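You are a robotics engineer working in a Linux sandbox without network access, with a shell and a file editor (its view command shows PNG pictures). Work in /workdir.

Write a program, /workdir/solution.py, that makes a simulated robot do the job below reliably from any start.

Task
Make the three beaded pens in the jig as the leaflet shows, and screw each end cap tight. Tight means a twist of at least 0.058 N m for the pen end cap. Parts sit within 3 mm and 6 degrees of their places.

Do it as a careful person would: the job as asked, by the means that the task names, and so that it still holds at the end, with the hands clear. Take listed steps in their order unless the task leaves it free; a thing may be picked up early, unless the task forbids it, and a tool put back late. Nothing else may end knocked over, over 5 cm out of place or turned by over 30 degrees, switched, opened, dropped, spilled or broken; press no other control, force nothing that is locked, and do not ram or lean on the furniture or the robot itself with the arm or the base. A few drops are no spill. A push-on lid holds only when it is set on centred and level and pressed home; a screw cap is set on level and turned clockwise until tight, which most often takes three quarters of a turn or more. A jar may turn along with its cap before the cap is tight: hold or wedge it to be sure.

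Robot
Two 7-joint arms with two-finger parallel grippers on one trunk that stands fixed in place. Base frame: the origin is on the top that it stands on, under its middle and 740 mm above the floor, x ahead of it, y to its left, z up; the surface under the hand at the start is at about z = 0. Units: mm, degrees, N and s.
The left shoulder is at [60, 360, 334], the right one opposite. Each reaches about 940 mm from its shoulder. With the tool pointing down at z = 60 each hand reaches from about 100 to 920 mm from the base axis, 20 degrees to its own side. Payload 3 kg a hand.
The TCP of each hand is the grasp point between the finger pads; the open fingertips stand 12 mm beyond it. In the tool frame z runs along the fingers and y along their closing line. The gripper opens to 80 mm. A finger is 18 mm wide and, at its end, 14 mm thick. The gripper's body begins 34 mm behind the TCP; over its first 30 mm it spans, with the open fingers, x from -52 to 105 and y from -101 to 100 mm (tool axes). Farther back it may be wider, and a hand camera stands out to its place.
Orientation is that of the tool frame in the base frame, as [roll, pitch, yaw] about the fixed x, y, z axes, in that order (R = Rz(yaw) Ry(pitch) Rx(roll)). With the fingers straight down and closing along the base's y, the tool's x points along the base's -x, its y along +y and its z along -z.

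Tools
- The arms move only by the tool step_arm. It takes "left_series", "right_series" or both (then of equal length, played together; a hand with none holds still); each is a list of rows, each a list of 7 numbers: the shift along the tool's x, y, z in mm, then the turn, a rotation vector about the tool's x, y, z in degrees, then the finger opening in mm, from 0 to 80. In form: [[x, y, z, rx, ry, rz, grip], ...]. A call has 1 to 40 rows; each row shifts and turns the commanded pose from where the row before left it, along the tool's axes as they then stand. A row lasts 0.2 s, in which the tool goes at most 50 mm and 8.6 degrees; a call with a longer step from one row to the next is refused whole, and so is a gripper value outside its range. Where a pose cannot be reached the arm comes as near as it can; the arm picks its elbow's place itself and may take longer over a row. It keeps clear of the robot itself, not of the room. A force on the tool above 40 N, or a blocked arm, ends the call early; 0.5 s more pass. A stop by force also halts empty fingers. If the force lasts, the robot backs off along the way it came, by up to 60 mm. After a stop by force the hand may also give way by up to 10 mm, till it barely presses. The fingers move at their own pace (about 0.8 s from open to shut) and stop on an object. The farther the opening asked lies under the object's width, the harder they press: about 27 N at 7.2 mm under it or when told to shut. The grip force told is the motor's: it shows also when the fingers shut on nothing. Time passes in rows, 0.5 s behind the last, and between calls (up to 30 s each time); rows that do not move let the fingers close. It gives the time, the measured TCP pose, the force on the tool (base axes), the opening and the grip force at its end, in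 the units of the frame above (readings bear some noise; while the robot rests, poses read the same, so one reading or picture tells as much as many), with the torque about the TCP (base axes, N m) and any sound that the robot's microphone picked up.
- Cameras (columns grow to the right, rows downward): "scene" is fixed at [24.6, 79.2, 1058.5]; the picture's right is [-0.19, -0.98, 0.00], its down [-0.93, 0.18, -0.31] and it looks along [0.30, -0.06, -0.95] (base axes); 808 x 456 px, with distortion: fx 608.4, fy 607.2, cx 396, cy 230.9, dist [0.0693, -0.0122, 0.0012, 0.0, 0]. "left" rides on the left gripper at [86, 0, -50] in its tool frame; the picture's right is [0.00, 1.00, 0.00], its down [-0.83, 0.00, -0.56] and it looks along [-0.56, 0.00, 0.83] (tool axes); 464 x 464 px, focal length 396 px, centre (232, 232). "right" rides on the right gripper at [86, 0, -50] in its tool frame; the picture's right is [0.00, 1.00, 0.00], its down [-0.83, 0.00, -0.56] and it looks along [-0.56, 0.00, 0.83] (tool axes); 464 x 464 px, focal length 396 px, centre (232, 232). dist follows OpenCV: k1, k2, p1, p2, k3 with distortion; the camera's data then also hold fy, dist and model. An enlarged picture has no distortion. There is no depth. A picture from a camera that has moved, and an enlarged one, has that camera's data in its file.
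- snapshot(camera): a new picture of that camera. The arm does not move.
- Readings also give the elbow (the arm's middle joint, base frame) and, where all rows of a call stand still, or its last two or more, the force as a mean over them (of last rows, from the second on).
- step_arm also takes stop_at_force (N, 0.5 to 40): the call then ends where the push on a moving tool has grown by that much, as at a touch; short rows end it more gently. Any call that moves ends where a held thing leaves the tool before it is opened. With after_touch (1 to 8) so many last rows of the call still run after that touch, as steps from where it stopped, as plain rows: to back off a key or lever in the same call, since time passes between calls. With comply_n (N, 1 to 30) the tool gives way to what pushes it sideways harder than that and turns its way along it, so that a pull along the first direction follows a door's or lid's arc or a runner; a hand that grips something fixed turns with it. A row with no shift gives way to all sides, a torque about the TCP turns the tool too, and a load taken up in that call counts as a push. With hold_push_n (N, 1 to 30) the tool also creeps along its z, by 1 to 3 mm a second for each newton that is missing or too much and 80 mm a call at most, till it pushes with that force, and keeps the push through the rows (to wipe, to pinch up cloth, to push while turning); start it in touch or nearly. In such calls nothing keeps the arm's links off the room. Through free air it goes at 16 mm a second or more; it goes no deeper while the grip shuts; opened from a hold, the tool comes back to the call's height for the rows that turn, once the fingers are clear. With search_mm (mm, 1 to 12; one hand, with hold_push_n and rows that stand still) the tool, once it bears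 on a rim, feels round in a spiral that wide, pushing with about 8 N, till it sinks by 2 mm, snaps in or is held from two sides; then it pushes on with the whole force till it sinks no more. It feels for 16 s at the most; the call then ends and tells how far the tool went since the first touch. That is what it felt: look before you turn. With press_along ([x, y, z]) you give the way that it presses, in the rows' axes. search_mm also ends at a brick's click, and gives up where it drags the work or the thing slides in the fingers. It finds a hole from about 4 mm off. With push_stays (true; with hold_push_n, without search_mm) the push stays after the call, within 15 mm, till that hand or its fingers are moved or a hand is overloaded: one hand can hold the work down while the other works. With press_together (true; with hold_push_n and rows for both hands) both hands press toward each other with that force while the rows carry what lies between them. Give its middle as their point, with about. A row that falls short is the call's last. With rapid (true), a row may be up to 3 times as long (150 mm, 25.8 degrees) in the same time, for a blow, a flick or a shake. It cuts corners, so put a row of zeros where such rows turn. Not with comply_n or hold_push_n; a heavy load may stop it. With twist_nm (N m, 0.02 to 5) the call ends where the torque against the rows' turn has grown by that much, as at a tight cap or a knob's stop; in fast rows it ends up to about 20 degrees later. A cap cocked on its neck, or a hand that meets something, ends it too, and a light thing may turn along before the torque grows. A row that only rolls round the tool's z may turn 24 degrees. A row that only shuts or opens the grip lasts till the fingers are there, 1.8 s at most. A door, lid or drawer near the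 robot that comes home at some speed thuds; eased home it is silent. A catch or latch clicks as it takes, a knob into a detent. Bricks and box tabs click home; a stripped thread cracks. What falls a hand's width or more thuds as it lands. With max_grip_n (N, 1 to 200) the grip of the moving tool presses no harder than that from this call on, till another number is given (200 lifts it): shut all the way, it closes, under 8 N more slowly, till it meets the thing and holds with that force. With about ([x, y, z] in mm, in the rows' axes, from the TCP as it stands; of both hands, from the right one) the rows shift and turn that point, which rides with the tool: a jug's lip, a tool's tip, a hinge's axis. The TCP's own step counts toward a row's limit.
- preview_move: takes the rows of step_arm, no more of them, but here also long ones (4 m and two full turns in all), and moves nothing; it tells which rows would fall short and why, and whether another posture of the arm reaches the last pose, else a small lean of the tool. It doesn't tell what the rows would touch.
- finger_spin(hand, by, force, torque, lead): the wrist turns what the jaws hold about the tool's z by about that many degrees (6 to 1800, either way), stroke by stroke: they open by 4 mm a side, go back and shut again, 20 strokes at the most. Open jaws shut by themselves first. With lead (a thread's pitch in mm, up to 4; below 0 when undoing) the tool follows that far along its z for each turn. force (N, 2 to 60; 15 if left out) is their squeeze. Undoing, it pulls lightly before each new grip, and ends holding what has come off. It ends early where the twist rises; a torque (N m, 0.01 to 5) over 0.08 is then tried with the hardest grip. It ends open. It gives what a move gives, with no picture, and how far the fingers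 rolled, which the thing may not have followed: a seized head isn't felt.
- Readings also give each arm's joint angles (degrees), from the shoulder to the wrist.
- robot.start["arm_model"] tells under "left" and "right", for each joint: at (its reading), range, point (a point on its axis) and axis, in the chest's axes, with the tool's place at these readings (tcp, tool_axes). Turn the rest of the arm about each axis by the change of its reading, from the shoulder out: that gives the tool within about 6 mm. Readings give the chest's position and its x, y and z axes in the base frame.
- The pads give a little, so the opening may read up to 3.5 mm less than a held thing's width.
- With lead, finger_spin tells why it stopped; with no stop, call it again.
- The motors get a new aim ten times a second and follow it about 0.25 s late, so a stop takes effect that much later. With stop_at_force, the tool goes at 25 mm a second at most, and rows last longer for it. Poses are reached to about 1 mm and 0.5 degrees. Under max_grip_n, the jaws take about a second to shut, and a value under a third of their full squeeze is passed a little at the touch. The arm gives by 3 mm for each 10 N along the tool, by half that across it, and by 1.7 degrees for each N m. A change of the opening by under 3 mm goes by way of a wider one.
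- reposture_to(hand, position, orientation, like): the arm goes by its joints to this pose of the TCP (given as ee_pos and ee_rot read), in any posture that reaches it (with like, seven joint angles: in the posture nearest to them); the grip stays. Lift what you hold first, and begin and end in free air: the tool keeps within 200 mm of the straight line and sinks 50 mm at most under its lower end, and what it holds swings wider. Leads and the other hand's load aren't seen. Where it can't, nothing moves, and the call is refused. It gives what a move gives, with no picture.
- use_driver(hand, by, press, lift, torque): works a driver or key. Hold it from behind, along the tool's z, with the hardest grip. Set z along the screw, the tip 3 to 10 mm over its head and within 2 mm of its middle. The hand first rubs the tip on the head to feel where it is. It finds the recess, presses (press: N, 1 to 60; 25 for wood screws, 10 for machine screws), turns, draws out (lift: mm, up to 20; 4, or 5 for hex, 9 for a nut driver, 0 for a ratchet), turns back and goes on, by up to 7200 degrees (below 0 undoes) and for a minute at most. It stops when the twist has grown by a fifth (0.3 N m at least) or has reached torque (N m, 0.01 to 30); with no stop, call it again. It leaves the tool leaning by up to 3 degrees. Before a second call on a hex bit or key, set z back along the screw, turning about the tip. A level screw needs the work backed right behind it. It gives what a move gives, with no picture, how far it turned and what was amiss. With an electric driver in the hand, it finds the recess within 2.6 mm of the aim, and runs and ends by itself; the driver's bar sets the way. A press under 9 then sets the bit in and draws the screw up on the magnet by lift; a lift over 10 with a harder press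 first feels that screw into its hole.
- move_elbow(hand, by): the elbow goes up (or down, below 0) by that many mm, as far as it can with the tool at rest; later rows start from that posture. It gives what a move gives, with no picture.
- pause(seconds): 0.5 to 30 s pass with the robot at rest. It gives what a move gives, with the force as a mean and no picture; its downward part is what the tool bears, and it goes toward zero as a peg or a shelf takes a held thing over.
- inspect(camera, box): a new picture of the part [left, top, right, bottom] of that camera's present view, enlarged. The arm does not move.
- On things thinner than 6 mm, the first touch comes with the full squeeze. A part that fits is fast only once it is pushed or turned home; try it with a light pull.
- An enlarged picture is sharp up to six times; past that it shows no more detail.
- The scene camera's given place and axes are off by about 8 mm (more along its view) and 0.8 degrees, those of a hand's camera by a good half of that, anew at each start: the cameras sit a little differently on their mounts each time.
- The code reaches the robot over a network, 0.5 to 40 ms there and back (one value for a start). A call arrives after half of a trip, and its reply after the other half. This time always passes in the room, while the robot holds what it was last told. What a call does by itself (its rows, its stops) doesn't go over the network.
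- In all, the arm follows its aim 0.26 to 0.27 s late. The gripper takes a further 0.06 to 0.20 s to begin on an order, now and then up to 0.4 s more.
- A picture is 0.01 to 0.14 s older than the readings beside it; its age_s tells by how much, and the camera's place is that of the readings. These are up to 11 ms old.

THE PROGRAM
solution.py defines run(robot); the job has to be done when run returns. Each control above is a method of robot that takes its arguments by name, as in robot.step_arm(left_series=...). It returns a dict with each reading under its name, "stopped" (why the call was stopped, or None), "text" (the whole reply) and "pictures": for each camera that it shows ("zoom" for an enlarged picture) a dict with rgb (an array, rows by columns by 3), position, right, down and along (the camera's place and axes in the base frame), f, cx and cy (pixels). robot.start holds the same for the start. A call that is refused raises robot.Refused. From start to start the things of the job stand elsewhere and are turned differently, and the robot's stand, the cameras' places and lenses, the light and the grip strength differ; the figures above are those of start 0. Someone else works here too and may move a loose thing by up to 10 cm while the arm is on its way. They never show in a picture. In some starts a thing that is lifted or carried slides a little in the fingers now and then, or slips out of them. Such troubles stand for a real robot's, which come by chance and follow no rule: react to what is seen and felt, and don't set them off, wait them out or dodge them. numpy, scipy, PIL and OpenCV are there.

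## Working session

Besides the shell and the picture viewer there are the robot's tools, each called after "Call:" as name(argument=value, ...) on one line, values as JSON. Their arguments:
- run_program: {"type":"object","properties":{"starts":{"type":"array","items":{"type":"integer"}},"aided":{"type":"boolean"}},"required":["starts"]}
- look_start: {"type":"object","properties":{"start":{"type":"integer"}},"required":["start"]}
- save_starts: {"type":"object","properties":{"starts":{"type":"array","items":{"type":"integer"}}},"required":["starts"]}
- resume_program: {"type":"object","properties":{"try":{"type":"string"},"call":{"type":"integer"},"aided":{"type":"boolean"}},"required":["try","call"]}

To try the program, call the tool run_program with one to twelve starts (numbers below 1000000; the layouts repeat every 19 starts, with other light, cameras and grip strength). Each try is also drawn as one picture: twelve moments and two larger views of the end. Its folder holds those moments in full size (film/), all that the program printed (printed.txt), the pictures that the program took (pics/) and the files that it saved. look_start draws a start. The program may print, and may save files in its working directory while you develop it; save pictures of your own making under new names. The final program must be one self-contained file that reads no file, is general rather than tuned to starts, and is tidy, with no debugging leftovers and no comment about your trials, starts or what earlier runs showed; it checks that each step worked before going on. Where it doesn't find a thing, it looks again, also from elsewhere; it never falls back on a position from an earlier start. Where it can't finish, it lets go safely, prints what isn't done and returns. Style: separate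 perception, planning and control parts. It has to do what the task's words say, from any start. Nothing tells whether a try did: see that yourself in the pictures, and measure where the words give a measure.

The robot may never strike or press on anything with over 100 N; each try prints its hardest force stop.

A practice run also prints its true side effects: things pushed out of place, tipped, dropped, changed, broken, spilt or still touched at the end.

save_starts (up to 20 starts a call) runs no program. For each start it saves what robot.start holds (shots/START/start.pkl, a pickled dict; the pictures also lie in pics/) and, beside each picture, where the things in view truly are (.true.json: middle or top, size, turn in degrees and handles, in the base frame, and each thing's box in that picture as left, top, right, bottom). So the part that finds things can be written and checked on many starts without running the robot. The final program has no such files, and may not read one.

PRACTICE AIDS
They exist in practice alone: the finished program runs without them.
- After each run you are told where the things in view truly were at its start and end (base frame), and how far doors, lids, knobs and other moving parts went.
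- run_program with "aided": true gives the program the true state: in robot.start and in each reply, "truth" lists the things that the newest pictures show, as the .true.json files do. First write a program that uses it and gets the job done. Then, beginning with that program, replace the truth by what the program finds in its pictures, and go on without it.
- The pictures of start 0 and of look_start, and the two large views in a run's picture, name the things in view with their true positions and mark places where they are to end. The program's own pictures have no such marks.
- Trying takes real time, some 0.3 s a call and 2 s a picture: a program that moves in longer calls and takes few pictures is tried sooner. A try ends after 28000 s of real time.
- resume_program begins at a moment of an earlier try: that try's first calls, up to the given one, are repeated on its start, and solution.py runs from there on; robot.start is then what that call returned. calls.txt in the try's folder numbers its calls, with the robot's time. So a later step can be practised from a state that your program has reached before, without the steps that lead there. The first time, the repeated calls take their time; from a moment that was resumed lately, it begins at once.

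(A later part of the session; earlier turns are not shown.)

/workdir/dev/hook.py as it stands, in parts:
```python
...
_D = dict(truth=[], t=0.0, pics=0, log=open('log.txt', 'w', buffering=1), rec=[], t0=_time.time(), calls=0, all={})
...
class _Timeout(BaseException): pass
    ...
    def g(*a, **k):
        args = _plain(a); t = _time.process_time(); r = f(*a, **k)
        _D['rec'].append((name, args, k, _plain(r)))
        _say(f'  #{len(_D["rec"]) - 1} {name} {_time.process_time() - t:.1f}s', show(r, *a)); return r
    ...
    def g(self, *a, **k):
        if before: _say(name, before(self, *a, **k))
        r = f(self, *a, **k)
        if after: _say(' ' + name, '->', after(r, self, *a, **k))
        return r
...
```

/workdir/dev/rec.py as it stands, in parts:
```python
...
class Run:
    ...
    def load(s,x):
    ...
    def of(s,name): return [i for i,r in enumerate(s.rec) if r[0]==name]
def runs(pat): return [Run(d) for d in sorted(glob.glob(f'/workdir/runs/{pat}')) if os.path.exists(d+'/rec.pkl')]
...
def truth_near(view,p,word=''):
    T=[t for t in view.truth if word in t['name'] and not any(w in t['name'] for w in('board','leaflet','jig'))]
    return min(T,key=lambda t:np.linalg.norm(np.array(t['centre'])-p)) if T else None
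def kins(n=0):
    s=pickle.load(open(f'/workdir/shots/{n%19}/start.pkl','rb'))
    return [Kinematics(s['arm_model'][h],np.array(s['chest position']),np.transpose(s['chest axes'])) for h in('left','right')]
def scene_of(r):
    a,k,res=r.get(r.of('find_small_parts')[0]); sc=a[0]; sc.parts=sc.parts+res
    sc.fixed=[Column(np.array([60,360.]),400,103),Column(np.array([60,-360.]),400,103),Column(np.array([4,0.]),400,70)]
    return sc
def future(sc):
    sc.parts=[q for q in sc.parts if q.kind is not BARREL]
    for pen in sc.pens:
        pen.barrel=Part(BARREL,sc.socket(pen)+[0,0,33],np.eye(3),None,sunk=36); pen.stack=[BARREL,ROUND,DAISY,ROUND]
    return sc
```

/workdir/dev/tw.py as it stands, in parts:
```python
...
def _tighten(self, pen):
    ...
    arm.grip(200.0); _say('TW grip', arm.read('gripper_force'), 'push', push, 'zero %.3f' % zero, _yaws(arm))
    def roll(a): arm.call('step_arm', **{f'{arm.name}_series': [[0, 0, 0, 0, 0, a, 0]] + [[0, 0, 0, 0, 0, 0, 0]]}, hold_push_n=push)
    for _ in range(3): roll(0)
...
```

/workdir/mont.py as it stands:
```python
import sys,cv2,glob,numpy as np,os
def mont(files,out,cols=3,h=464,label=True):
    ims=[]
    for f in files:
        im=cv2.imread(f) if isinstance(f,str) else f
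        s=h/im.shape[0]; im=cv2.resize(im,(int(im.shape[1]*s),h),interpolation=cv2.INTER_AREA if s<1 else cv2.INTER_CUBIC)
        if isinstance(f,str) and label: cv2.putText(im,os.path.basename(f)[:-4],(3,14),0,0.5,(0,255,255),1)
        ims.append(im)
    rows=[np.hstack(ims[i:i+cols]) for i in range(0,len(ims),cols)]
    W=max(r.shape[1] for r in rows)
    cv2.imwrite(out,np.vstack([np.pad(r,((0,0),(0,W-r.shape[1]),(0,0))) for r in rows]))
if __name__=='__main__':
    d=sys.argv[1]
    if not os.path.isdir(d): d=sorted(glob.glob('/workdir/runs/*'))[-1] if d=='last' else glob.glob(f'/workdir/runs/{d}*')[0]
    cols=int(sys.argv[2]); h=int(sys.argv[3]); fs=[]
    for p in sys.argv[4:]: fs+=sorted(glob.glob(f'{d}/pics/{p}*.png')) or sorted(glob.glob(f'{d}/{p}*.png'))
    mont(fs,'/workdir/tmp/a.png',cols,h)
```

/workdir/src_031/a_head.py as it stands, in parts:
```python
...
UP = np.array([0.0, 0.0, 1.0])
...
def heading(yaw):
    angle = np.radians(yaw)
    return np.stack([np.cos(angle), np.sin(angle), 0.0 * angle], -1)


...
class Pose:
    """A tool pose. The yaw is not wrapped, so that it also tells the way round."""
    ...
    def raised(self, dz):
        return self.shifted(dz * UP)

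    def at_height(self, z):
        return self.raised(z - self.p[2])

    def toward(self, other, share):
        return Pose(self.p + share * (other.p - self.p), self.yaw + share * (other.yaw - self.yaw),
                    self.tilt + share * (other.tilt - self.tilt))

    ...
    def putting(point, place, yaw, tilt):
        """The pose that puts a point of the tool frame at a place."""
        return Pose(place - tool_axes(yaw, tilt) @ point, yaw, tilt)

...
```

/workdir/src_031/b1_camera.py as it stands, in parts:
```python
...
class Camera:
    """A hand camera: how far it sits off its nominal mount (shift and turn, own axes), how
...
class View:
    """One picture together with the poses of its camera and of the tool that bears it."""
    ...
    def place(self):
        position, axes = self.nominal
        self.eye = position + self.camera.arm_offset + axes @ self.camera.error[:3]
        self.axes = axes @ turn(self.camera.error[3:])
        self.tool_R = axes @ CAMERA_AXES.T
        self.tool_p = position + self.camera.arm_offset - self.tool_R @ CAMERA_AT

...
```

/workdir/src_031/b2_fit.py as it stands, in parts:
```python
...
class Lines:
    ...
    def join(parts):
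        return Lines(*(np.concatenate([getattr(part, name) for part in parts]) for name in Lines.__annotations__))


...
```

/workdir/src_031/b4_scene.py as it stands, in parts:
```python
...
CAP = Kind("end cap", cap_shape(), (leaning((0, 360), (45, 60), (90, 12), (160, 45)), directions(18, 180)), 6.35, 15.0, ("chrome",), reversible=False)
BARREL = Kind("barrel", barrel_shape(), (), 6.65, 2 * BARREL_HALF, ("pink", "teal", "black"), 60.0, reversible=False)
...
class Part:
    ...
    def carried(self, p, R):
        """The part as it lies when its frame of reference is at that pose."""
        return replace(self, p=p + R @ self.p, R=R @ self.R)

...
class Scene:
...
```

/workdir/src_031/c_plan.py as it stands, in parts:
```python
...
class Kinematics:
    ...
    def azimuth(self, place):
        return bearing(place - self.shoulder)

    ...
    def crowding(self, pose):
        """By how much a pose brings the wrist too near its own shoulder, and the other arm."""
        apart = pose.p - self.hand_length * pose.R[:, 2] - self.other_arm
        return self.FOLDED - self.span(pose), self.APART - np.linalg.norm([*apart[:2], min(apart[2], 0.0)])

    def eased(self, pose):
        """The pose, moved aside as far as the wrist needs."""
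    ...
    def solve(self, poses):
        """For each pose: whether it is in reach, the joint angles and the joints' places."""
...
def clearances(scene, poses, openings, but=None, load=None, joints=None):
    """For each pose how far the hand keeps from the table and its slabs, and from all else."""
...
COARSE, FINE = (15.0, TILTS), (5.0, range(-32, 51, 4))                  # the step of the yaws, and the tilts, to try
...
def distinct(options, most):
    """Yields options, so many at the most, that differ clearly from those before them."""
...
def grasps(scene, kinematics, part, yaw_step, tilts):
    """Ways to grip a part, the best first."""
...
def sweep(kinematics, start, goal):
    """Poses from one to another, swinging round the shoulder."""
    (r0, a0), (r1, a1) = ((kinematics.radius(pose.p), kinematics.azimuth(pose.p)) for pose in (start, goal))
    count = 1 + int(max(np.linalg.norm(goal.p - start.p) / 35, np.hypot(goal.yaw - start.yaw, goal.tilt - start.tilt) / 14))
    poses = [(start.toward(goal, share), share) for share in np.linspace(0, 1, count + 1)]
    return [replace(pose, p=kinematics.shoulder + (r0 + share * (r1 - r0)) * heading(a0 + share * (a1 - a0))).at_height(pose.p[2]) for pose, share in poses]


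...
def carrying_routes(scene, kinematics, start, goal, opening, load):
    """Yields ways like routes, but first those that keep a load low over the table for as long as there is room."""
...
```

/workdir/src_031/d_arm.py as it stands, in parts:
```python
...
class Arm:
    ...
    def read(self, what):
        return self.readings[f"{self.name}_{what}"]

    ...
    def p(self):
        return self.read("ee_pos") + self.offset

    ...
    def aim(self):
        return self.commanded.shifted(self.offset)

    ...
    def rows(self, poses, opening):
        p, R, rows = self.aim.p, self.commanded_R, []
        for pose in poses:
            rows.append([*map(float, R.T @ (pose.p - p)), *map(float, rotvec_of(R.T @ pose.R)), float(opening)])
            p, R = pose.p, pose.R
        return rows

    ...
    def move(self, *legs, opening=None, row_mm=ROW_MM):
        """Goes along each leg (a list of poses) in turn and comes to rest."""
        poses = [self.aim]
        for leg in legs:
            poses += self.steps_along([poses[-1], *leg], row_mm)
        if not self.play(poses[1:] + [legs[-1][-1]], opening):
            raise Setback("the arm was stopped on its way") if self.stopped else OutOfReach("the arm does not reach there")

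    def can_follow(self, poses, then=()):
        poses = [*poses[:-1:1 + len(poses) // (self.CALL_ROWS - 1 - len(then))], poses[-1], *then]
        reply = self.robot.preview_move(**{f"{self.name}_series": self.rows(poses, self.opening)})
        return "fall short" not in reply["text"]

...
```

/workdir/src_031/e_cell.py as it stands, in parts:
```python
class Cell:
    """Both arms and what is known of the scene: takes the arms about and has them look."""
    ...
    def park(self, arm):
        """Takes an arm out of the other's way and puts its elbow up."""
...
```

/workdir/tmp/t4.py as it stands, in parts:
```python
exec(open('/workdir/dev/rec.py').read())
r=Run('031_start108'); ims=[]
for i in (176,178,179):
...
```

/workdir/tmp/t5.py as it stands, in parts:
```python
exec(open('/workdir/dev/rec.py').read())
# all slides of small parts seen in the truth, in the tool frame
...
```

```bash
cd /workdir && cat > tmp/t6.py <<'EOF'
exec(open('/workdir/dev/rec.py').read())
r=Run('031_start108'); K=kins(108)
for fut in (0,1):
    sc=scene_of(r)
    if fut: future(sc); sc.parts=[q for q in sc.parts if q.kind is CAP]
    q=min(sc.parts,key=lambda q:np.linalg.norm(q.p[:2]-[126,-254]))
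    for k in K:
        for how in (COARSE,FINE):
            G=list(distinct(grasps(sc,k,q,*how),25))
            print(fut,k.shoulder[1],[(round(g.pose.yaw),round(g.pose.tilt),round(g.cost,1),len(list(carrying_routes(sc,k,Pose(np.array([300,0,250.]),g.pose.yaw),g.pose.raised(25),g.opening,None)))) for g in G])
k=K[0]
for yaw,tilt in product((-165,-150,-135,-120,-105,-90,30,45,60,75),(-32,-24,35,50)):
    pose=Pose.putting([0,0,7],q.p,yaw,tilt); ok,a,j=k.solve([pose])
    print(yaw,tilt,ok,np.round(k.crowding(pose)),np.round(k.crowding(pose.raised(25))),np.round(clearances(sc,[pose],19,q,None,j),1).ravel(),a.round())
EOF
python3 tmp/t6.py
cat > tmp/t7.py <<'EOF'
exec(open('/workdir/dev/rec.py').read())
for r in runs('026_start*')+runs('029_start*')+runs('030_start*')+runs('031_start*'):
    for i in r.of('measure_load'):
        a=r.rec[i][1]; g=r.load(a[0]); vd=a[1]
        if g.kind is not BARREL: continue
        v=View.__new__(View); v.camera=Camera(); vars(v.camera).update(vd['cam']); v.opening,v.f,v.centre,v.nominal,v.truth=vd['opening'],vd['f'],vd['centre'],vd['nominal'],vd['truth']; v.rgb=np.zeros((464,464,3),np.uint8); v.place()
        res=r.load(r.rec[i][3]); w=res.carried(v.tool_p,v.tool_R); t=truth_near(v,w.p,'pen barrel')
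        if not t: continue
        tt=(np.array(t['centre'])-v.tool_p)@v.tool_R
        if np.linalg.norm(tt-g.p)>3 and np.linalg.norm(tt-g.p)<60: print(r.dir[-12:],i,'tilt %.0f'%np.degrees(np.arctan2(v.tool_R[2,0],-v.tool_R[2,2])),'gripped',g.p.round(),'slid',(tt-g.p).round(1),'true tilt',t['tilt'],'est lean %.0f'%w.lean,'est err',(res.p-tt).round(1),'sup %.2f'%res.support)
EOF
python3 tmp/t7.py | head -40
```

```text
0 359.9 [(-135, -32, np.float64(18.7), 4), (-150, -32, np.float64(19.4), 4)]
0 359.9 [(-135, -32, np.float64(18.7), 4), (-150, -32, np.float64(19.4), 4)]
0 -360.1 []
0 -360.1 []
1 359.9 [(-135, -32, np.float64(18.7), 4), (-150, -32, np.float64(19.4), 4)]
1 359.9 [(-135, -32, np.float64(18.7), 4), (-150, -32, np.float64(19.4), 4)]
1 -360.1 []
1 -360.1 []
-165 -32 [ True] [-319.  -76.] [-313.  -57.] [-11.2  -6. ] [[  73.   44.    6.  106.   48.   39. -128.]]
-165 -24 [ True] [-316.  -50.] [-311.  -30.] [ -2.9 -12.9] [[  75.   42.    6.  108.   38.   34. -119.]]
-165 35 [ True] [-355.  -16.] [-350.    8.] [  -3.9 -111.7] [[ 93.  47.  -2.  98. -41.  54. -43.]]
-165 50 [ True] [-380.  -58.] [-374.  -35.] [  -4.7 -111.8] [[ 96.  53.  -1.  90. -50.  69. -37.]]
-150 -32 [ True] [-295.  -82.] [-288.  -64.] [-3.6  3.3] [[  70.   42.   11.  111.   56.   28. -123.]]
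-150 -24 [ True] [-297.  -55.] [-291.  -36.] [-2.9 -5.2] [[  73.   41.    9.  112.   42.   24. -109.]]
-150 35 [ True] [-384.   -7.] [-379.   17.] [ -3.9 -97.7] [[ 92.  51.  -0.  91. -33.  63. -37.]]
-150 50 [ True] [-419.  -48.] [-413.  -24.] [  -4.7 -112.6] [[ 95.  59.   1.  79. -40.  80. -34.]]
-135 -32 [ True] [-274.  -86.] [-267.  -67.] [-3.6  3.8] [[  63.   43.   21.  114.   62.   14. -117.]]
-135 -24 [ True] [-281.  -58.] [-275.  -39.] [-2.9 -6.1] [[ 68.  42.  16. 115.  43.  14. -96.]]
-135 35 [ True] [-410.   -2.] [-406.   23.] [  -3.9 -129.4] [[ 91.  54.   0.  83. -25.  71. -30.]]
-135 50 [ True] [-454.  -42.] [-449.  -18.] [  -4.7 -122.9] [[ 94.  65.   0.  66. -30.  91. -30.]]
-120 -32 [ True] [-260.  -87.] [-252.  -69.] [ -3.6 -15. ] [[  51.   48.   37.  117.   58.   -4. -107.]]
-120 -24 [ True] [-269.  -59.] [-262.  -40.] [ -2.9 -11.1] [[ 65.  43.  21. 119.  38.   3. -79.]]
-120 35 [ True] [-431.   -0.] [-427.   25.] [  -3.9 -153.9] [[ 89.  58.   0.  76. -18.  78. -22.]]
-120 50 [ True] [-482.  -41.] [-478.  -16.] [  -4.7 -145.4] [[ 92.  73.  -1.  50. -21. 102. -24.]]
-105 -32 [ True] [-252.  -85.] [-243.  -67.] [ -3.6 -14.1] [[ 52.  50.  35. 123.  28. -17. -64.]]
-105 -24 [ True] [-262.  -57.] [-254.  -39.] [ -2.9 -19.9] [[ 68.  43.  19. 122.  25.  -5. -51.]]
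-105 35 [ True] [-446.   -3.] [-442.   22.] [  -3.9 -121.4] [[ 87.  60.   0.  71. -10.  83. -13.]]
-105 50 [False] [-502.  -43.] [-498.  -19.] [  -4.7 -148.9] [[ 91.  86.  -7.  27.  -7. 115. -18.]]
-90 -32 [ True] [-249.  -81.] [-239.  -62.] [ -3.6 -27.9] [[ 72.  45.  13. 125.   9. -21. -21.]]
-90 -24 [ True] [-259.  -54.] [-250.  -35.] [ -2.9 -30.8] [[ 78.  42.   7. 123.   7.  -9. -15.]]
-90 35 [ True] [-453.   -9.] [-449.   15.] [  -3.9 -101.8] [[85. 62.  0. 68. -3. 85. -4.]]
-90 50 [False] [-512.  -50.] [-508.  -27.] [  -4.7 -113.8] [[ 86.  90.  -3.  18.  -2. 121.  -6.]]
30 -32 [ True] [-377.   -1.] [-373.   23.] [ -3.6 -98.7] [[127.  62. -43.  94.  14.  55. 116.]]
30 -24 [ True] [-360.   12.] [-356.   36.] [ -2.9 -94.8] [[120.  54. -35.  99.  11.  48. 116.]]
30 35 [ True] [-294.  -92.] [-287.  -74.] [ -3.9 -27. ] [[ 69.  42.  11. 111.  60.  30.  53.]]
30 50 [ True] [-297. -147.] [-289. -129.] [-4.7 -2. ] [[ 69.  45.   6. 109.  77.  45.  37.]]
45 -32 [ True] [-401.    4.] [-397.   29.] [  -3.6 -128.6] [[134.  76. -59.  85.  38.  72. 116.]]
45 -24 [ True] [-379.   16.] [-375.   40.] [  -2.9 -113.7] [[130.  66. -50.  92.  34.  61. 116.]]
45 35 [ True] [-272.  -96.] [-265.  -78.] [ -3.9 -30.9] [[ 64.  43.  20. 114.  70.  17.  55.]]
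45 50 [ True] [-268. -152.] [-259. -134.] [-4.7 -2.2] [[ 67.  43.  11. 113.  94.  35.  32.]]
60 -32 [False] [-421.    5.] [-417.   30.] [  -3.6 -146.9] [[137.  96. -81.  79.  67.  94. 116.]]
60 -24 [ True] [-393.   17.] [-390.   41.] [  -2.9 -120.7] [[139.  93. -78.  85.  71.  88. 116.]]
60 35 [ True] [-257.  -97.] [-249.  -80.] [ -3.9 -32. ] [[ 51.  49.  38. 113.  79.  -2.  52.]]
60 50 [ True] [-251. -153.] [-240. -135.] [-4.7 -2.3] [[ 65.  43.  16. 114. 117.  26.  22.]]
75 -32 [False] [-434.    3.] [-431.   28.] [  -3.6 -121.3] [[136.  96. -82.  83.  74.  98. 116.]]
75 -24 [False] [-404.   15.] [-400.   39.] [  -2.9 -109.7] [[139.  96. -82.  89.  80.  94. 116.]]
75 35 [ True] [-250.  -96.] [-240.  -78.] [ -3.9 -30.2] [[ 41.  60.  50. 119.  48. -25.  86.]]
75 50 [ True] [-246. -151.] [-234. -133.] [-4.7 -7. ] [[ 74.  41.   8. 114. 143.  26.  14.]]
/029_start75 87 tilt -0 gripped [40. -0.  8.] slid [-0.5 -0.4 -4.2] true tilt 87 est lean 90 est err [0.5 0.5 4.1] sup 0.52
/029_start76 106 tilt 12 gripped [ 0. -0.  4.] slid [ 2.1 -0.6 -2.9] true tilt 90 est lean 91 est err [-2.1  0.7  1.8] sup 0.54
/030_start94 55 tilt -0 gripped [ 0.  0. 43.] slid [ 0.  -0.1  7.8] true tilt 0 est lean 1 est err [ 1.  -0.3 -1.2] sup 0.56
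/030_start94 57 tilt 0 gripped [ 0.  0. 43.] slid [-0.2  0.4  7.9] true tilt 1 est lean 1 est err [-0.5 -0.6  0.9] sup 0.54
/030_start94 58 tilt 0 gripped [ 0.  0. 43.] slid [-0.5  0.2  7.7] true tilt 1 est lean 1 est err [ 0.6 -0.3  0.2] sup 0.54
/030_start94 59 tilt 0 gripped [ 0.  0. 43.] slid [ 0.5 -0.5  7.5] true tilt 0 est lean 1 est err [-0.2  0.4 -0.3] sup 0.51
/031_start98 51 tilt -12 gripped [ 9.  0. 44.] slid [ 2.  -0.5  4.9] true tilt 1 est lean 1 est err [0.  0.4 0.4] sup 0.62
/031_start98 53 tilt 0 gripped [ 9.  0. 44.] slid [ 2.8 -0.3  5.1] true tilt 13 est lean 14 est err [-1.   0.1  0.2] sup 0.55
/031_start98 54 tilt -14 gripped [ 9.  0. 44.] slid [ 2.6 -0.5  4.5] true tilt 1 est lean 1 est err [-0.2  0.4  0.3] sup 0.66
/031_start98 55 tilt -13 gripped [ 9.  0. 44.] slid [ 2.8 -0.7  5.4] true tilt 1 est lean 0 est err [-0.6  0.6 -0.4] sup 0.65
```

```bash
cd /workdir && sed -n '/^def search/,/^def /p;/^def refine/,/^def /p;/^def best_fit/,/^def /p;/^def judge/,/^def /p' src/b2_fit.py; cat build.py; ls dev
```

```text
def refine(shape, patches, p, R, spread=(5, 5, 5, 30, 30, 30), frame=np.eye(3), reaches=(1.0, 0.7, 0.5, 0.35, 0.25, 0.2)):
    """Moves the shape onto the pictures' edges. The spread (shifts and turns about the
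    frame's axes) tells how far it may be from the pose given."""
    stiffness = 1.0 / np.square(np.maximum(spread, 1e-3))
    moved = np.zeros(6)
    for reach in reaches:
        normal, right = np.diag(stiffness), -stiffness * moved
        for patch in patches:
            at, pixels, normals, weight = patch.edges_of(shape, p, R)
            if len(at):
                offset, worth = patch.nearest_edges(pixels, normals, reach)
                view = patch.view
                flat = (view.project(at) - view.centre) / view.f
                pull = np.column_stack([normals, -(normals * flat).sum(1)]) @ view.axes.T
                pull *= (view.f * patch.zoom * patch.mm_per_px / view.depth(at))[:, None]
                slope = np.hstack([pull @ frame, np.radians(cross(at - p, pull)) @ frame])
                trust = weight * worth / 0.3 ** 2
                normal, right = normal + slope.T @ (slope * trust[:, None]), right + slope.T @ (trust * offset)
        step = np.linalg.solve(normal, right)
        moved += step
        p, R = p + frame @ step[:3], turn(frame @ step[3:]) @ R
    return judge(shape, patches, p, R)


def judge(shape, patches, p, R, reach=0.22):
def judge(shape, patches, p, R, reach=0.22):
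    shown = total = 0.0
    for patch in patches:
        _, pixels, normals, weight = patch.edges_of(shape, p, R)
        if len(weight):
            shown += weight @ patch.nearest_edges(pixels, normals, reach)[1]
            total += weight.sum()
    return Fit(p, R, shown / max(total, 1e-6), (shown - 0.35 * total) / len(patches))


def best_fit(shape, patches, starts, **how):
def best_fit(shape, patches, starts, **how):
    return max((refine(shape, patches, p, R, **how) for p, R in starts), key=lambda fit: fit.evidence)


def search(shape, patches, p, turns, shifts, keep):
def search(shape, patches, p, turns, shifts, keep):
    """Tries each of the turns at each of the shifts from p. Returns the best poses."""
    scores = np.zeros((len(turns), len(shifts)))
    for patch in patches:
        shrink = min(1.0, patch.mm_per_px / 0.45)
        field_ = edge_field(patch.gx, patch.gy)
        coarse = cv2.resize(np.dstack([field_.real, field_.imag]).astype(np.float32), None, fx=shrink, fy=shrink,
                            interpolation=cv2.INTER_AREA)
        coarse = cv2.GaussianBlur(coarse, (0, 0), 0.9) * max(1.0, 0.6 / shrink)
        moves = np.round((patch.project(p + shifts) - patch.project(p)) * shrink).astype(int)
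        pad = np.abs(moves).max() + 1
        padded = np.pad(coarse[..., 0] + 1j * coarse[..., 1], pad).astype(np.complex64)
        moves, which = np.unique(moves @ [1, padded.shape[1]], return_inverse=True)
        for k, R in enumerate(turns):
            _, pixels, normals, weight = patch.edges_of(shape, p, R)
            cells = np.clip(np.round((pixels + 0.5) * shrink - 0.5).astype(int), 0, np.array(coarse.shape[1::-1]) - 1) + pad
            wanted = (weight * (normals[:, 0] - 1j * normals[:, 1]) ** 2).astype(np.complex64)
            found = np.einsum("i,ij", wanted, padded.ravel()[(cells @ [1, padded.shape[1]])[:, None] + moves])
            scores[k] += (found.real - 0.2 * weight.sum())[which]
    return [(p + shifts[scores[k].argmax()], turns[k]) for k in np.argsort(-scores.max(1))[:keep]]


def shift_grid(reach, step, heights):
"""python3 build.py [dev]  -> solution.py"""
import glob,sys
s=''.join(open(f).read() for f in sorted(glob.glob('/workdir/src/*.py')))
for extra in sys.argv[1:]: s+='\n\n'+open(f'/workdir/dev/{extra}.py').read()
compile(s,'solution.py','exec'); open('/workdir/solution.py','w').write(s); print(len(s.splitlines()),'lines')
an.py
ba.py
ba2.py
base.py
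by.py
cal.py
col.py
col2.py
d1.py
d2.py
ds.py
e1.py
e10.py
e11.py
e2.py
e3.py
e4.py
e5.py
e6.py
e7.py
e8.py
e9.py
ed.py
f1.py
f2.py
f3.py
f4.py
f5.py
fb0.py
fb1.py
fb2.py
fb3.py
fit1.py
hook.py
k1.py
k2.py
k3.py
kin.py
lib.py
mkparts.py
ml.py
ml1.py
p1.py
p2.py
p3.py
parts_view.py
rc1.py
rc2.py
rec.py
rel.py
rel2.py
rel3.py
rel4.py
s1.py
t1.py
tune.py
tw.py
x0.py
xp1.py
xp2.py
xp3.py
```

```bash
cd /workdir && cat > dev/xp4.py <<'EOF'
def run(robot):
    cell = Cell(robot); out = open('map.txt', 'w', buffering=1)
    for arm in cell.arms: arm.move([arm.aim.at_height(400.0)])
    for arm in cell.arms: cell.park(arm)
    n = int(round(robot.start['time'])) if False else 0
    empty = Scene([]); empty.obstacles = lambda but=None: []; empty.slabs = lambda: []
    feet = Scene([]); feet.obstacles = lambda but=None: cell.scene.fixed; feet.slabs = lambda: []
    for place in PLACES:
        for arm in cell.arms:
            k = arm.kinematics; print('place', place, arm.name, file=out)
            yaws = sorted(k.yaws(np.array([*place, 0.0]), np.arange(-180, 180, 15.0)))
            print('     ' + ' '.join('%4d' % y for y in yaws), file=out)
            for tilt in (-32, -24, -12, 0, 12, 24, 35, 45, 50):
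                row = []
                for yaw in yaws:
                    pose = Pose.putting([0, 0, 3], np.array([*place, 13.0]), yaw, tilt)
                    ok, a, j = k.solve([pose]); gap = clearances(feet, [pose], 19, None, None, j)[1][0]
                    crowd = max(*k.crowding(pose), *k.crowding(pose.raised(25)))
                    if not ok[0] or gap < -45 or crowd > 45: row.append('   .'); continue
                    mid = Pose(k.shoulder * [1, 1, 0] + 430 * heading(k.azimuth(pose.p)) + 300 * UP, yaw, tilt)
                    low = k.eased(pose.raised(90))
                    way = sweep(k, arm.aim, mid)[1:] + [k.eased(mid.toward(low, s)) for s in np.linspace(0, 1, 6)[1:]] + [pose.raised(25)]
                    way = [*way[:-1:1 + len(way) // 38], way[-1], pose]
                    text = robot.preview_move(**{f"{arm.name}_series": arm.rows(way, 19.0)})['text']
                    last = f'row {len(way)}' in text
                    mark = 'Y' if 'fall short' not in text else ('b' if "robot's body" in text else 'o' if 'other arm' in text else 'x') + ('' if last else '~')
                    row.append('%4s' % (mark + ('*' if gap > 0.8 and crowd <= 0 else '')))
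                    print(place, arm.name, yaw, tilt, round(gap), np.round(k.crowding(pose)), text[:400].replace('\n', ' '), file=_D['log'])
                print('%4d ' % tilt + ' '.join(row), file=out)
PLACES = ((126, -254), (103, -226), (192, -374), (150, 256))
EOF
python3 build.py hook xp4
```

```text
2621 lines
```

Call:
run_program(starts=[108], aided=true)

```text
start 108: the program ran to its end; ended at 51 s after 270 calls; force stops 0; side effects: none; picture: runs/032_start108/film.png
truly, at the start (base frame, mm): pen beading jig middle [335.0, -90.0, 24.0], turned -90.0 degrees; pink pen barrel middle [380.0, -325.0, 77.0], turned -90.0 degrees; round green bead middle [315.0, 326.0, 7.0], turned -66.0 degrees; daisy bead middle [253.0, -17.0, 11.0], turned 14.0 degrees; round pink bead middle [453.0, 233.0, 8.0], turned 136.0 degrees; teal pen barrel middle [380.0, -385.0, 77.0], turned -90.0 degrees; round orange bead middle [201.0, 307.0, 7.0], turned 85.0 degrees; wooden barrel bead middle [376.0, 196.0, 19.0], turned -141.0 degrees; round blue bead middle [401.0, 100.0, 15.0], turned 107.0 degrees; black pen barrel middle [380.0, -265.0, 77.0], turned -90.0 degrees; round red bead middle [205.0, 87.0, 7.0], turned 98.0 degrees; gold lantern bead middle [382.0, 305.0, 11.0], turned 9.0 degrees; round purple bead middle [330.0, 195.0, 21.0], turned -110.0 degrees; pen end cap middle [176.0, -164.0, 8.0], turned -38.0 degrees; pen end cap middle [126.0, -254.0, 8.0], turned -171.0 degrees; pen end cap middle [323.0, -397.0, 16.0], turned 39.0 degrees
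truly, at the end (base frame, mm): pen beading jig middle [335.0, -90.0, 24.0], turned -90.0 degrees; pink pen barrel middle [380.0, -325.0, 77.0], turned -90.0 degrees; round green bead middle [315.0, 326.0, 7.0], turned -66.0 degrees; daisy bead middle [253.0, -17.0, 11.0], turned 14.0 degrees; round pink bead middle [453.0, 233.0, 8.0], turned 136.0 degrees; teal pen barrel middle [380.0, -385.0, 77.0], turned -90.0 degrees; round orange bead middle [201.0, 307.0, 7.0], turned 85.0 degrees; wooden barrel bead middle [376.0, 196.0, 19.0], turned -141.0 degrees; round blue bead middle [401.0, 100.0, 15.0], turned 107.0 degrees; black pen barrel middle [380.0, -265.0, 77.0], turned -90.0 degrees; round red bead middle [205.0, 87.0, 7.0], turned 98.0 degrees; gold lantern bead middle [382.0, 305.0, 11.0], turned 9.0 degrees; round purple bead middle [330.0, 195.0, 21.0], turned -110.0 degrees; pen end cap middle [176.0, -164.0, 8.0], turned -38.0 degrees; pen end cap middle [126.0, -254.0, 8.0], turned -171.0 degrees; pen end cap middle [323.0, -397.0, 16.0], turned 39.0 degrees
```

```bash
cd /workdir && python3 build.py hook; cat runs/032_start108/map.txt; grep "^(126, -254) left" runs/032_start108/log.txt | grep "fall short" | sed -n '1p;12p;25p' | cut -c1-520
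```

```text
2589 lines
place (126, -254) left
     -270 -255 -240 -225 -210 -195 -180 -165 -150 -135 -120 -105  -90  -75  -60  -45  -30  -15    0   15
 -32    .    .    .    .    .    .   b~   b~   b~  b~*   b*   b~   x~    .    .    .    .    .    .    .
 -24    .    .    .    .    .    .   b~   b~   b~   b~   b~   b~   b~    .    .    .    .    .    .    .
 -12    .    .    .    .    .    .    .   b~   b~   b~   b~   b~   b~   b~    .    .    .    .    .    .
   0    .   o~    .    .    .    .    .   o~   o~   o~   o~   o~   o~   o~    .    .    .    .    .   o~
  12    .   b~    .    .    .    .    .    .    .    .    .    .    .    .    .    .    .    .    .   b~
  24   b~    .    .    .    .    .    .    .    .    .    .    .    .    .    .    .    .    .   b~   b~
  35   x~    .    .    .    .    .    .    .    .    .    .    .    .    .    .    .    .    .   o~   b~
  45    .    .    .    .    .    .    .    .    .    .    .    .    .    .    .    .    .    .   b~   b~
  50    .    .    .    .    .    .    .    .    .    .    .    .    .    .    .    .    .   b~   b~   b~
place (126, -254) right
      -45  -30  -15    0   15   30   45   60   75   90  105  120  135  150  165  180  195  210  225  240  255
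 -32    .    .    .    .    .    .    .    .    .    .    .    .    .    .    .    .    .    .    .    .    .
 -24    .    .    .    .    .    .    .    .    .    .    .    .    .    .    .    .    .    .    .    .    .
 -12    .    .    .    .    .    .    .    .    .    .    .    .    .    .    .    .    .    .    .    .    .
   0    .    .    .    .    .    .    .    .    .    .    .    .    .    .    .    .    .    .    .    .    .
  12    .    .    .    .    .    .    .    .    .    .    .    .    .    .    .    .    .    .    .    .    .
  24    .    .    .    .    .    .    .    .    .    .    .    .    .    .    .    .    .    .    .    .    .
  35    .    .    .    .    .   b~   b~   b~   b~   b~    .    .    .    .    .    .    .    .    .    .    .
  45    .    .    .   b~   b~   b~   b~   b~   b~   b~   b~   b~    .    .    .    .    .    .    .    .    .
  50    .    .   b~   b~   b~   b~   b~    b   b~   b~   b~   b~    .    .    .    .    .    .    .    .    .
place (103, -226) left
     -270 -255 -240 -225 -210 -195 -180 -165 -150 -135 -120 -105  -90  -75  -60  -45  -30  -15    0   15
 -32    .    .    .    .    .    .   b~   b~   b~    Y    Y    Y    .    .    .    .    .    .    .    .
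 -24    .    .    .    .    .    .    .   o~   b~    Y    Y    Y    .    .    .    .    .    .    .    .
 -12    .    .    .    .    .    .    .   b~   b~   b~   b~    .    .    .    .    .    .    .    .    .
   0    .    .    .    .    .    .    .    .    .    .    .    .    .    .    .    .    .    .    .    .
  12    .    .    .    .    .    .    .    .    .    .    .    .    .    .    .    .    .    .    .   b~
  24    .    .    .    .    .    .    .    .    .    .    .    .    .    .    .    .    .    .    .   b~
  35    .    .    .    .    .    .    .    .    .    .    .    .    .    .    .    .    .    .   o~   b~
  45    .    .    .    .    .    .    .    .    .    .    .    .    .    .    .    .    .    .   b~   b~
  50    .    .    .    .    .    .    .    .    .    .    .    .    .    .    .    .    .    .   b~   b~
place (103, -226) right
      -30  -15    0   15   30   45   60   75   90  105  120  135  150  165  180  195  210  225  240  255  270
 -32    .    .    .    .    .    .    .    .    .    .    .    .    .    .    .    .    .    .    .   x~   b~
 -24    .    .    .    .    .    .    .    .    .    .    .    .    .    .    .    .    .    .    .    .    .
 -12    .    .    .    .    .    .    .    .    .    .    .    .    .    .    .    .    .    .    .    .    .
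   0    .    .    .    .    .    .    .    .    .    .    .    .    .    .    .    .    .    .    .    .    .
  12    .    .    .    .    .    .    .    .    .    .    .    .    .    .    .    .    .    .    .    .    .
  24    .    .    .    .    .    .    .    .    .    .    .    .    .    .    .    .    .    .    .    .    .
  35    .    .    .    .   b~   b~   b~   b~   b~   b~   b~    .    .    .    .    .    .    .    .    .    .
  45    .    .   b~   b~  b~*   Y*    Y    Y    Y    Y   b~   b~   b~    .    .    .    .    .    .    .    .
  50    .    .   b~   b~  b~*   Y*   Y*   Y*    Y    Y   b~   b~   b~    .    .    .    .    .    .    .    .
place (192, -374) left
     -270 -255 -240 -225 -210 -195 -180 -165 -150 -135 -120 -105  -90  -75  -60  -45  -30  -15    0   15
 -32    .    .    .    .    .    .   Y*   Y*  o~*   o~   o~    .    .    .    .    .    .    .    .    .
 -24    .    .    .    .    .   o~   o~   o~  o~*   b~    .    .    .    .    .    .    .    .    .    .
 -12    .    .   o~   o~   o~   o~   o~   o~   b~   b~    .    .    .    .    .    .    .    .    .    .
   0    .    .    .   o~   o~   o~   o~   o~   o~   o~    .    .    .    .    .   o~    .    .    .    .
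  12    .    .    .    .    .    .    .    .    .    .    .    .    .    .   o~   o~    .    .    .    .
  24    .    .    .    .    .    .    .    .    .    .    .    .    .    .    .    .    .    .    .   o~
  35    .    .    .    .    .    .    .    .    .    .    .    .    .    .    .    .    .    .   o~   o~
  45    .    .    .    .    .    .    .    .    .    .    .    .    .    .    .    .    .    .   b~   b~
  50    .    .    .    .    .    .    .    .    .    .    .    .    .    .    .    .    .    .    .   Y*
place (192, -374) right
     -105  -90  -75  -60  -45  -30  -15    0   15   30   45   60   75   90  105  120  135  150  165  180
 -32    .    .    .    .    .    .    .    .    .    .    .    .    .    .    .    .    .    .    .   b~
 -24    .    .    .    .    .    .    .    .    .    .    .    .    .    .    .    .    .    .    .    .
 -12    .    .    .    .    .    .    .    .    .    .    .    .    .    .    .    .    .    .    .    .
   0    .    .    .    .    .    .    .    .    .    .    .    .    .    .    .    .    .    .    .    .
  12    .    .    .    .    .    .    .    .    .    .    .    .    .    .    .    .    .    .    .    .
  24    .    .    .    .    .    .    .    .    .    .    .    .    .    .    .    .    .    .    .    .
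  35    .    .    .    .   b~   b~   b~   b~   b~   b~    .    .    .    .    .    .    .    .    .    .
  45    .    .   x~   b~   b~   b~   b~   b~   b~   b~   b~   b~    .    .    .    .    .    .    .    .
  50    .    .   b~   b~  b~*   Y*   Y*   Y*   Y*  b~*   b~   b~    .    .    .    .    .    .    .    .
place (150, 256) left
     -240 -225 -210 -195 -180 -165 -150 -135 -120 -105  -90  -75  -60  -45  -30  -15    0   15   30   45
 -32   b~    .    .    .    .    .    .    .    .    .    .    .    .    .    .    .    .    .    .    .
 -24    .    .    .    .    .    .    .    .    .    .    .    .    .    .    .    .    .    .    .    .
 -12    .    .    .    .    .    .    .    .    .    .    .    .    .    .    .    .    .    .    .    .
   0    .    .    .    .    .    .    .    .    .    .    .    .    .    .    .    .    .    .    .    .
  12    .    .    .    .    .    .    .    .    .    .    .    .    .    .    .    .    .    .    .    .
  24    .    .    .    .    .    .    .    .    .    .    .    .    .    .    .    .    .    .    .    .
  35    .    .    .    .    .    .    .    .    .    .   b~   b~   b~   b~   b~   b~   b~    .    .    .
  45    .    .    .    .    .    .    .    .   b~   b~   b~   b~   b~    Y   b~   b~   b~   b~    .    .
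  50    .    .    .    .    .    .    .    .   b~   b~  b~*   Y*   Y*   Y*   Y*  b~*  b~*   b~    .    .
place (150, 256) right
      -15    0   15   30   45   60   75   90  105  120  135  150  165  180  195  210  225  240  255  270
 -32    .    .    .    .    .    .    .   b~   Y*   Y*   Y*   Y*  b~*   o~   b~    .    .    .    .    .
 -24    .    .    .    .    .    .   b~   b~   b~   Y*   Y*  b~*  b~*   b~   b~    .    .    .    .    .
 -12    .    .    .    .    .    .   b~   b~   b~   b~   b~   b~   b~   b~    .    .    .    .    .    .
   0   b~   b~    .    .    .    .    .   o~   o~   o~   o~   b~   o~   b~    .    .    .    .    .   b~
  12   b~   b~    .    .    .    .    .    .    .    .    .    .    .    .    .    .    .    .   b~   b~
  24   b~   b~   b~    .    .    .    .    .    .    .    .    .    .    .    .    .    .    .   b~   b~
  35   b~   b~   b~    .    .    .    .    .    .    .    .    .    .    .    .    .    .    .    .   x~
  45   b~   b~   b~    .    .    .    .    .    .    .    .    .    .    .    .    .    .    .    .    .
  50  b~*  b~*   b~    .    .    .    .    .    .    .    .    .    .    .    .    .    .    .    .    .
(126, -254) left -180.0 -32 -32 [-345.  -62.] left hand would fall short: row 28, 29, 30 (row 28: the arm would meet the robot's body; short by 49.0 mm and 0.0 degrees; no clear posture reaches the last pose from here)
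(126, -254) left -120.0 -24 -13 [-270.  -54.] left hand would fall short: row 29, 30 (row 29: the arm would meet the robot's body; short by 49.0 mm and 0.0 degrees; no clear posture reaches the last pose from here; it does with the tool turned by [-14.0, -3.0, 4.0] degrees about the base axes)
(126, -254) left -135.0 0 -33 [-319.   10.] left hand would fall short: row 29, 30 (row 29: the arm would meet the other arm; short by 65.0 mm and 0.0 degrees; no clear posture reaches the last pose from here)
```

```bash
cd /workdir && grep "^(126, -254) left -1[235][05].0 -32\|^(126, -254) left -105.0 -32\|^(126, -254) right [3-7][05].0 50" runs/032_start108/log.txt | cut -c1-330; grep -n "126\.[0-9]* -25\|12[5-9]\. *-25" runs/030_start89/log.txt | cut -c1-240 | head -20; ls runs/031_start108/film | head -20
```

```text
(126, -254) left -150.0 -32 1 [-294.  -77.] left hand would fall short: row 28, 29, 30 (row 28: the arm would meet the robot's body; short by 28.0 mm and 0.0 degrees; no clear posture reaches the last pose from here; it does with the tool turned by [-11.0, -6.0, 8.0] degrees about the base axes)
(126, -254) left -135.0 -32 1 [-274.  -81.] left hand would fall short: row 29, 30 (row 29: the arm would meet the robot's body; short by 46.0 mm and 0.0 degrees; no clear posture reaches the last pose from here; it does with the tool turned by [-9.0, -9.0, 8.0] degrees about the base axes)
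(126, -254) left -120.0 -32 2 [-261.  -82.] left hand would fall short: row 30 (row 30: the arm would meet the robot's body; short by 11.0 mm and 0.0 degrees; another posture of the arm reaches the last pose)
(126, -254) left -105.0 -32 -14 [-253.  -80.] left hand would fall short: row 29, 30 (row 29: the arm would meet the robot's body; short by 46.0 mm and 0.0 degrees; no clear posture reaches the last pose from here; it does with the tool turned by [3.0, 12.0, -8.0] degrees about the base axes)
(126, -254) right 30.0 50 -5 [ -28. -378.] right hand would fall short: row 24, 25, 26 (row 24: the arm would meet the robot's body; short by 10.0 mm and 0.0 degrees; no clear posture reaches the last pose from here; it does with the tool turned by [-8.0, -5.0, 11.0] degrees about the base axes)
(126, -254) right 45.0 50 -6 [ -34. -343.] right hand would fall short: row 25, 26 (row 25: the arm would meet the robot's body; short by 6.0 mm and 0.0 degrees; no clear posture reaches the last pose from here; it does with the tool turned by [-7.0, -7.0, 11.0] degrees about the base axes)
(126, -254) right 60.0 50 -6 [ -36. -313.] right hand would fall short: row 26 (row 26: the arm would meet the robot's body; short by 21.0 mm and 0.0 degrees; no clear posture reaches the last pose from here; it does with the tool turned by [-13.0, -1.0, 8.0] degrees about the base axes)
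(126, -254) right 75.0 50 -6 [ -33. -291.] right hand would fall short: row 25, 26 (row 25: the arm would meet the robot's body; short by 7.0 mm and 0.0 degrees; no clear posture reaches the last pose from here; it does with the tool turned by [-12.0, -4.0, 8.0] degrees about the base axes)
222: 699  1214   #139 measure_part 2.2s 2v end cap [ 127.  -253.9    7.5] lean 0.0 yaw -1.5 sup 0.71 hsv [18.229999542236328, 0.3100000023841858, 0.5] <end cap err [ 1.   0.1 -0.5] yaw -171 tilt 0>
226: 701  1228   NOWAY right [ 500.4 -590.5  450.4] yaw -10 tilt -0 -> [ 126.7 -252.8   41.3] yaw 105 tilt 50 [-27 -12   0 114   0  78 -18]
229: 702  1236  approach -> right [ 128.  -250.    16.3] yaw 75 tilt 50 cost 18.9 direct False at [-4.1 -0.   8.7] q [ -2  25  55 166 -37  60  21]
236: 722  1278   #141 measure_part 2.7s 2v end cap [ 126.8 -253.9    7.5] lean 0.0 yaw -0.3 sup 0.67 hsv [21.8799991607666, 0.33000001311302185, 0.5] <end cap err [ 0.8  0.1 -0.5] yaw -171 tilt 0>
239: 722  1278   NOWAY left [ 189.1 -264.9   97.6] yaw -190 tilt -35 -> [ 128.  -253.6   41.3] yaw 15 tilt 50 [  32   57   49   92  -10   63 -113]
240: 724  1292   NOWAY right [ 500.2 -590.3  450.6] yaw -10 tilt -0 -> [ 126.5 -252.8   41.3] yaw 105 tilt 50 [-28 -12   0 115   0  77 -18]
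289: 846  1597   #155 measure_part 3.4s 2v end cap [ 126.8 -253.8    7.2] lean 0.0 yaw -3.4 sup 0.73 hsv [15.289999961853027, 0.3700000047683716, 0.5400000214576721] <end cap err [ 0.8  0.2 -0.8] yaw -171 tilt 0>
00_0s.png
01_64s.png
02_151s.png
03_280s.png
04_437s.png
05_675s.png
06_976s.png
07_1206s.png
08_1485s.png
09_1933s.png
10_2414s.png
11_2904s.png
```

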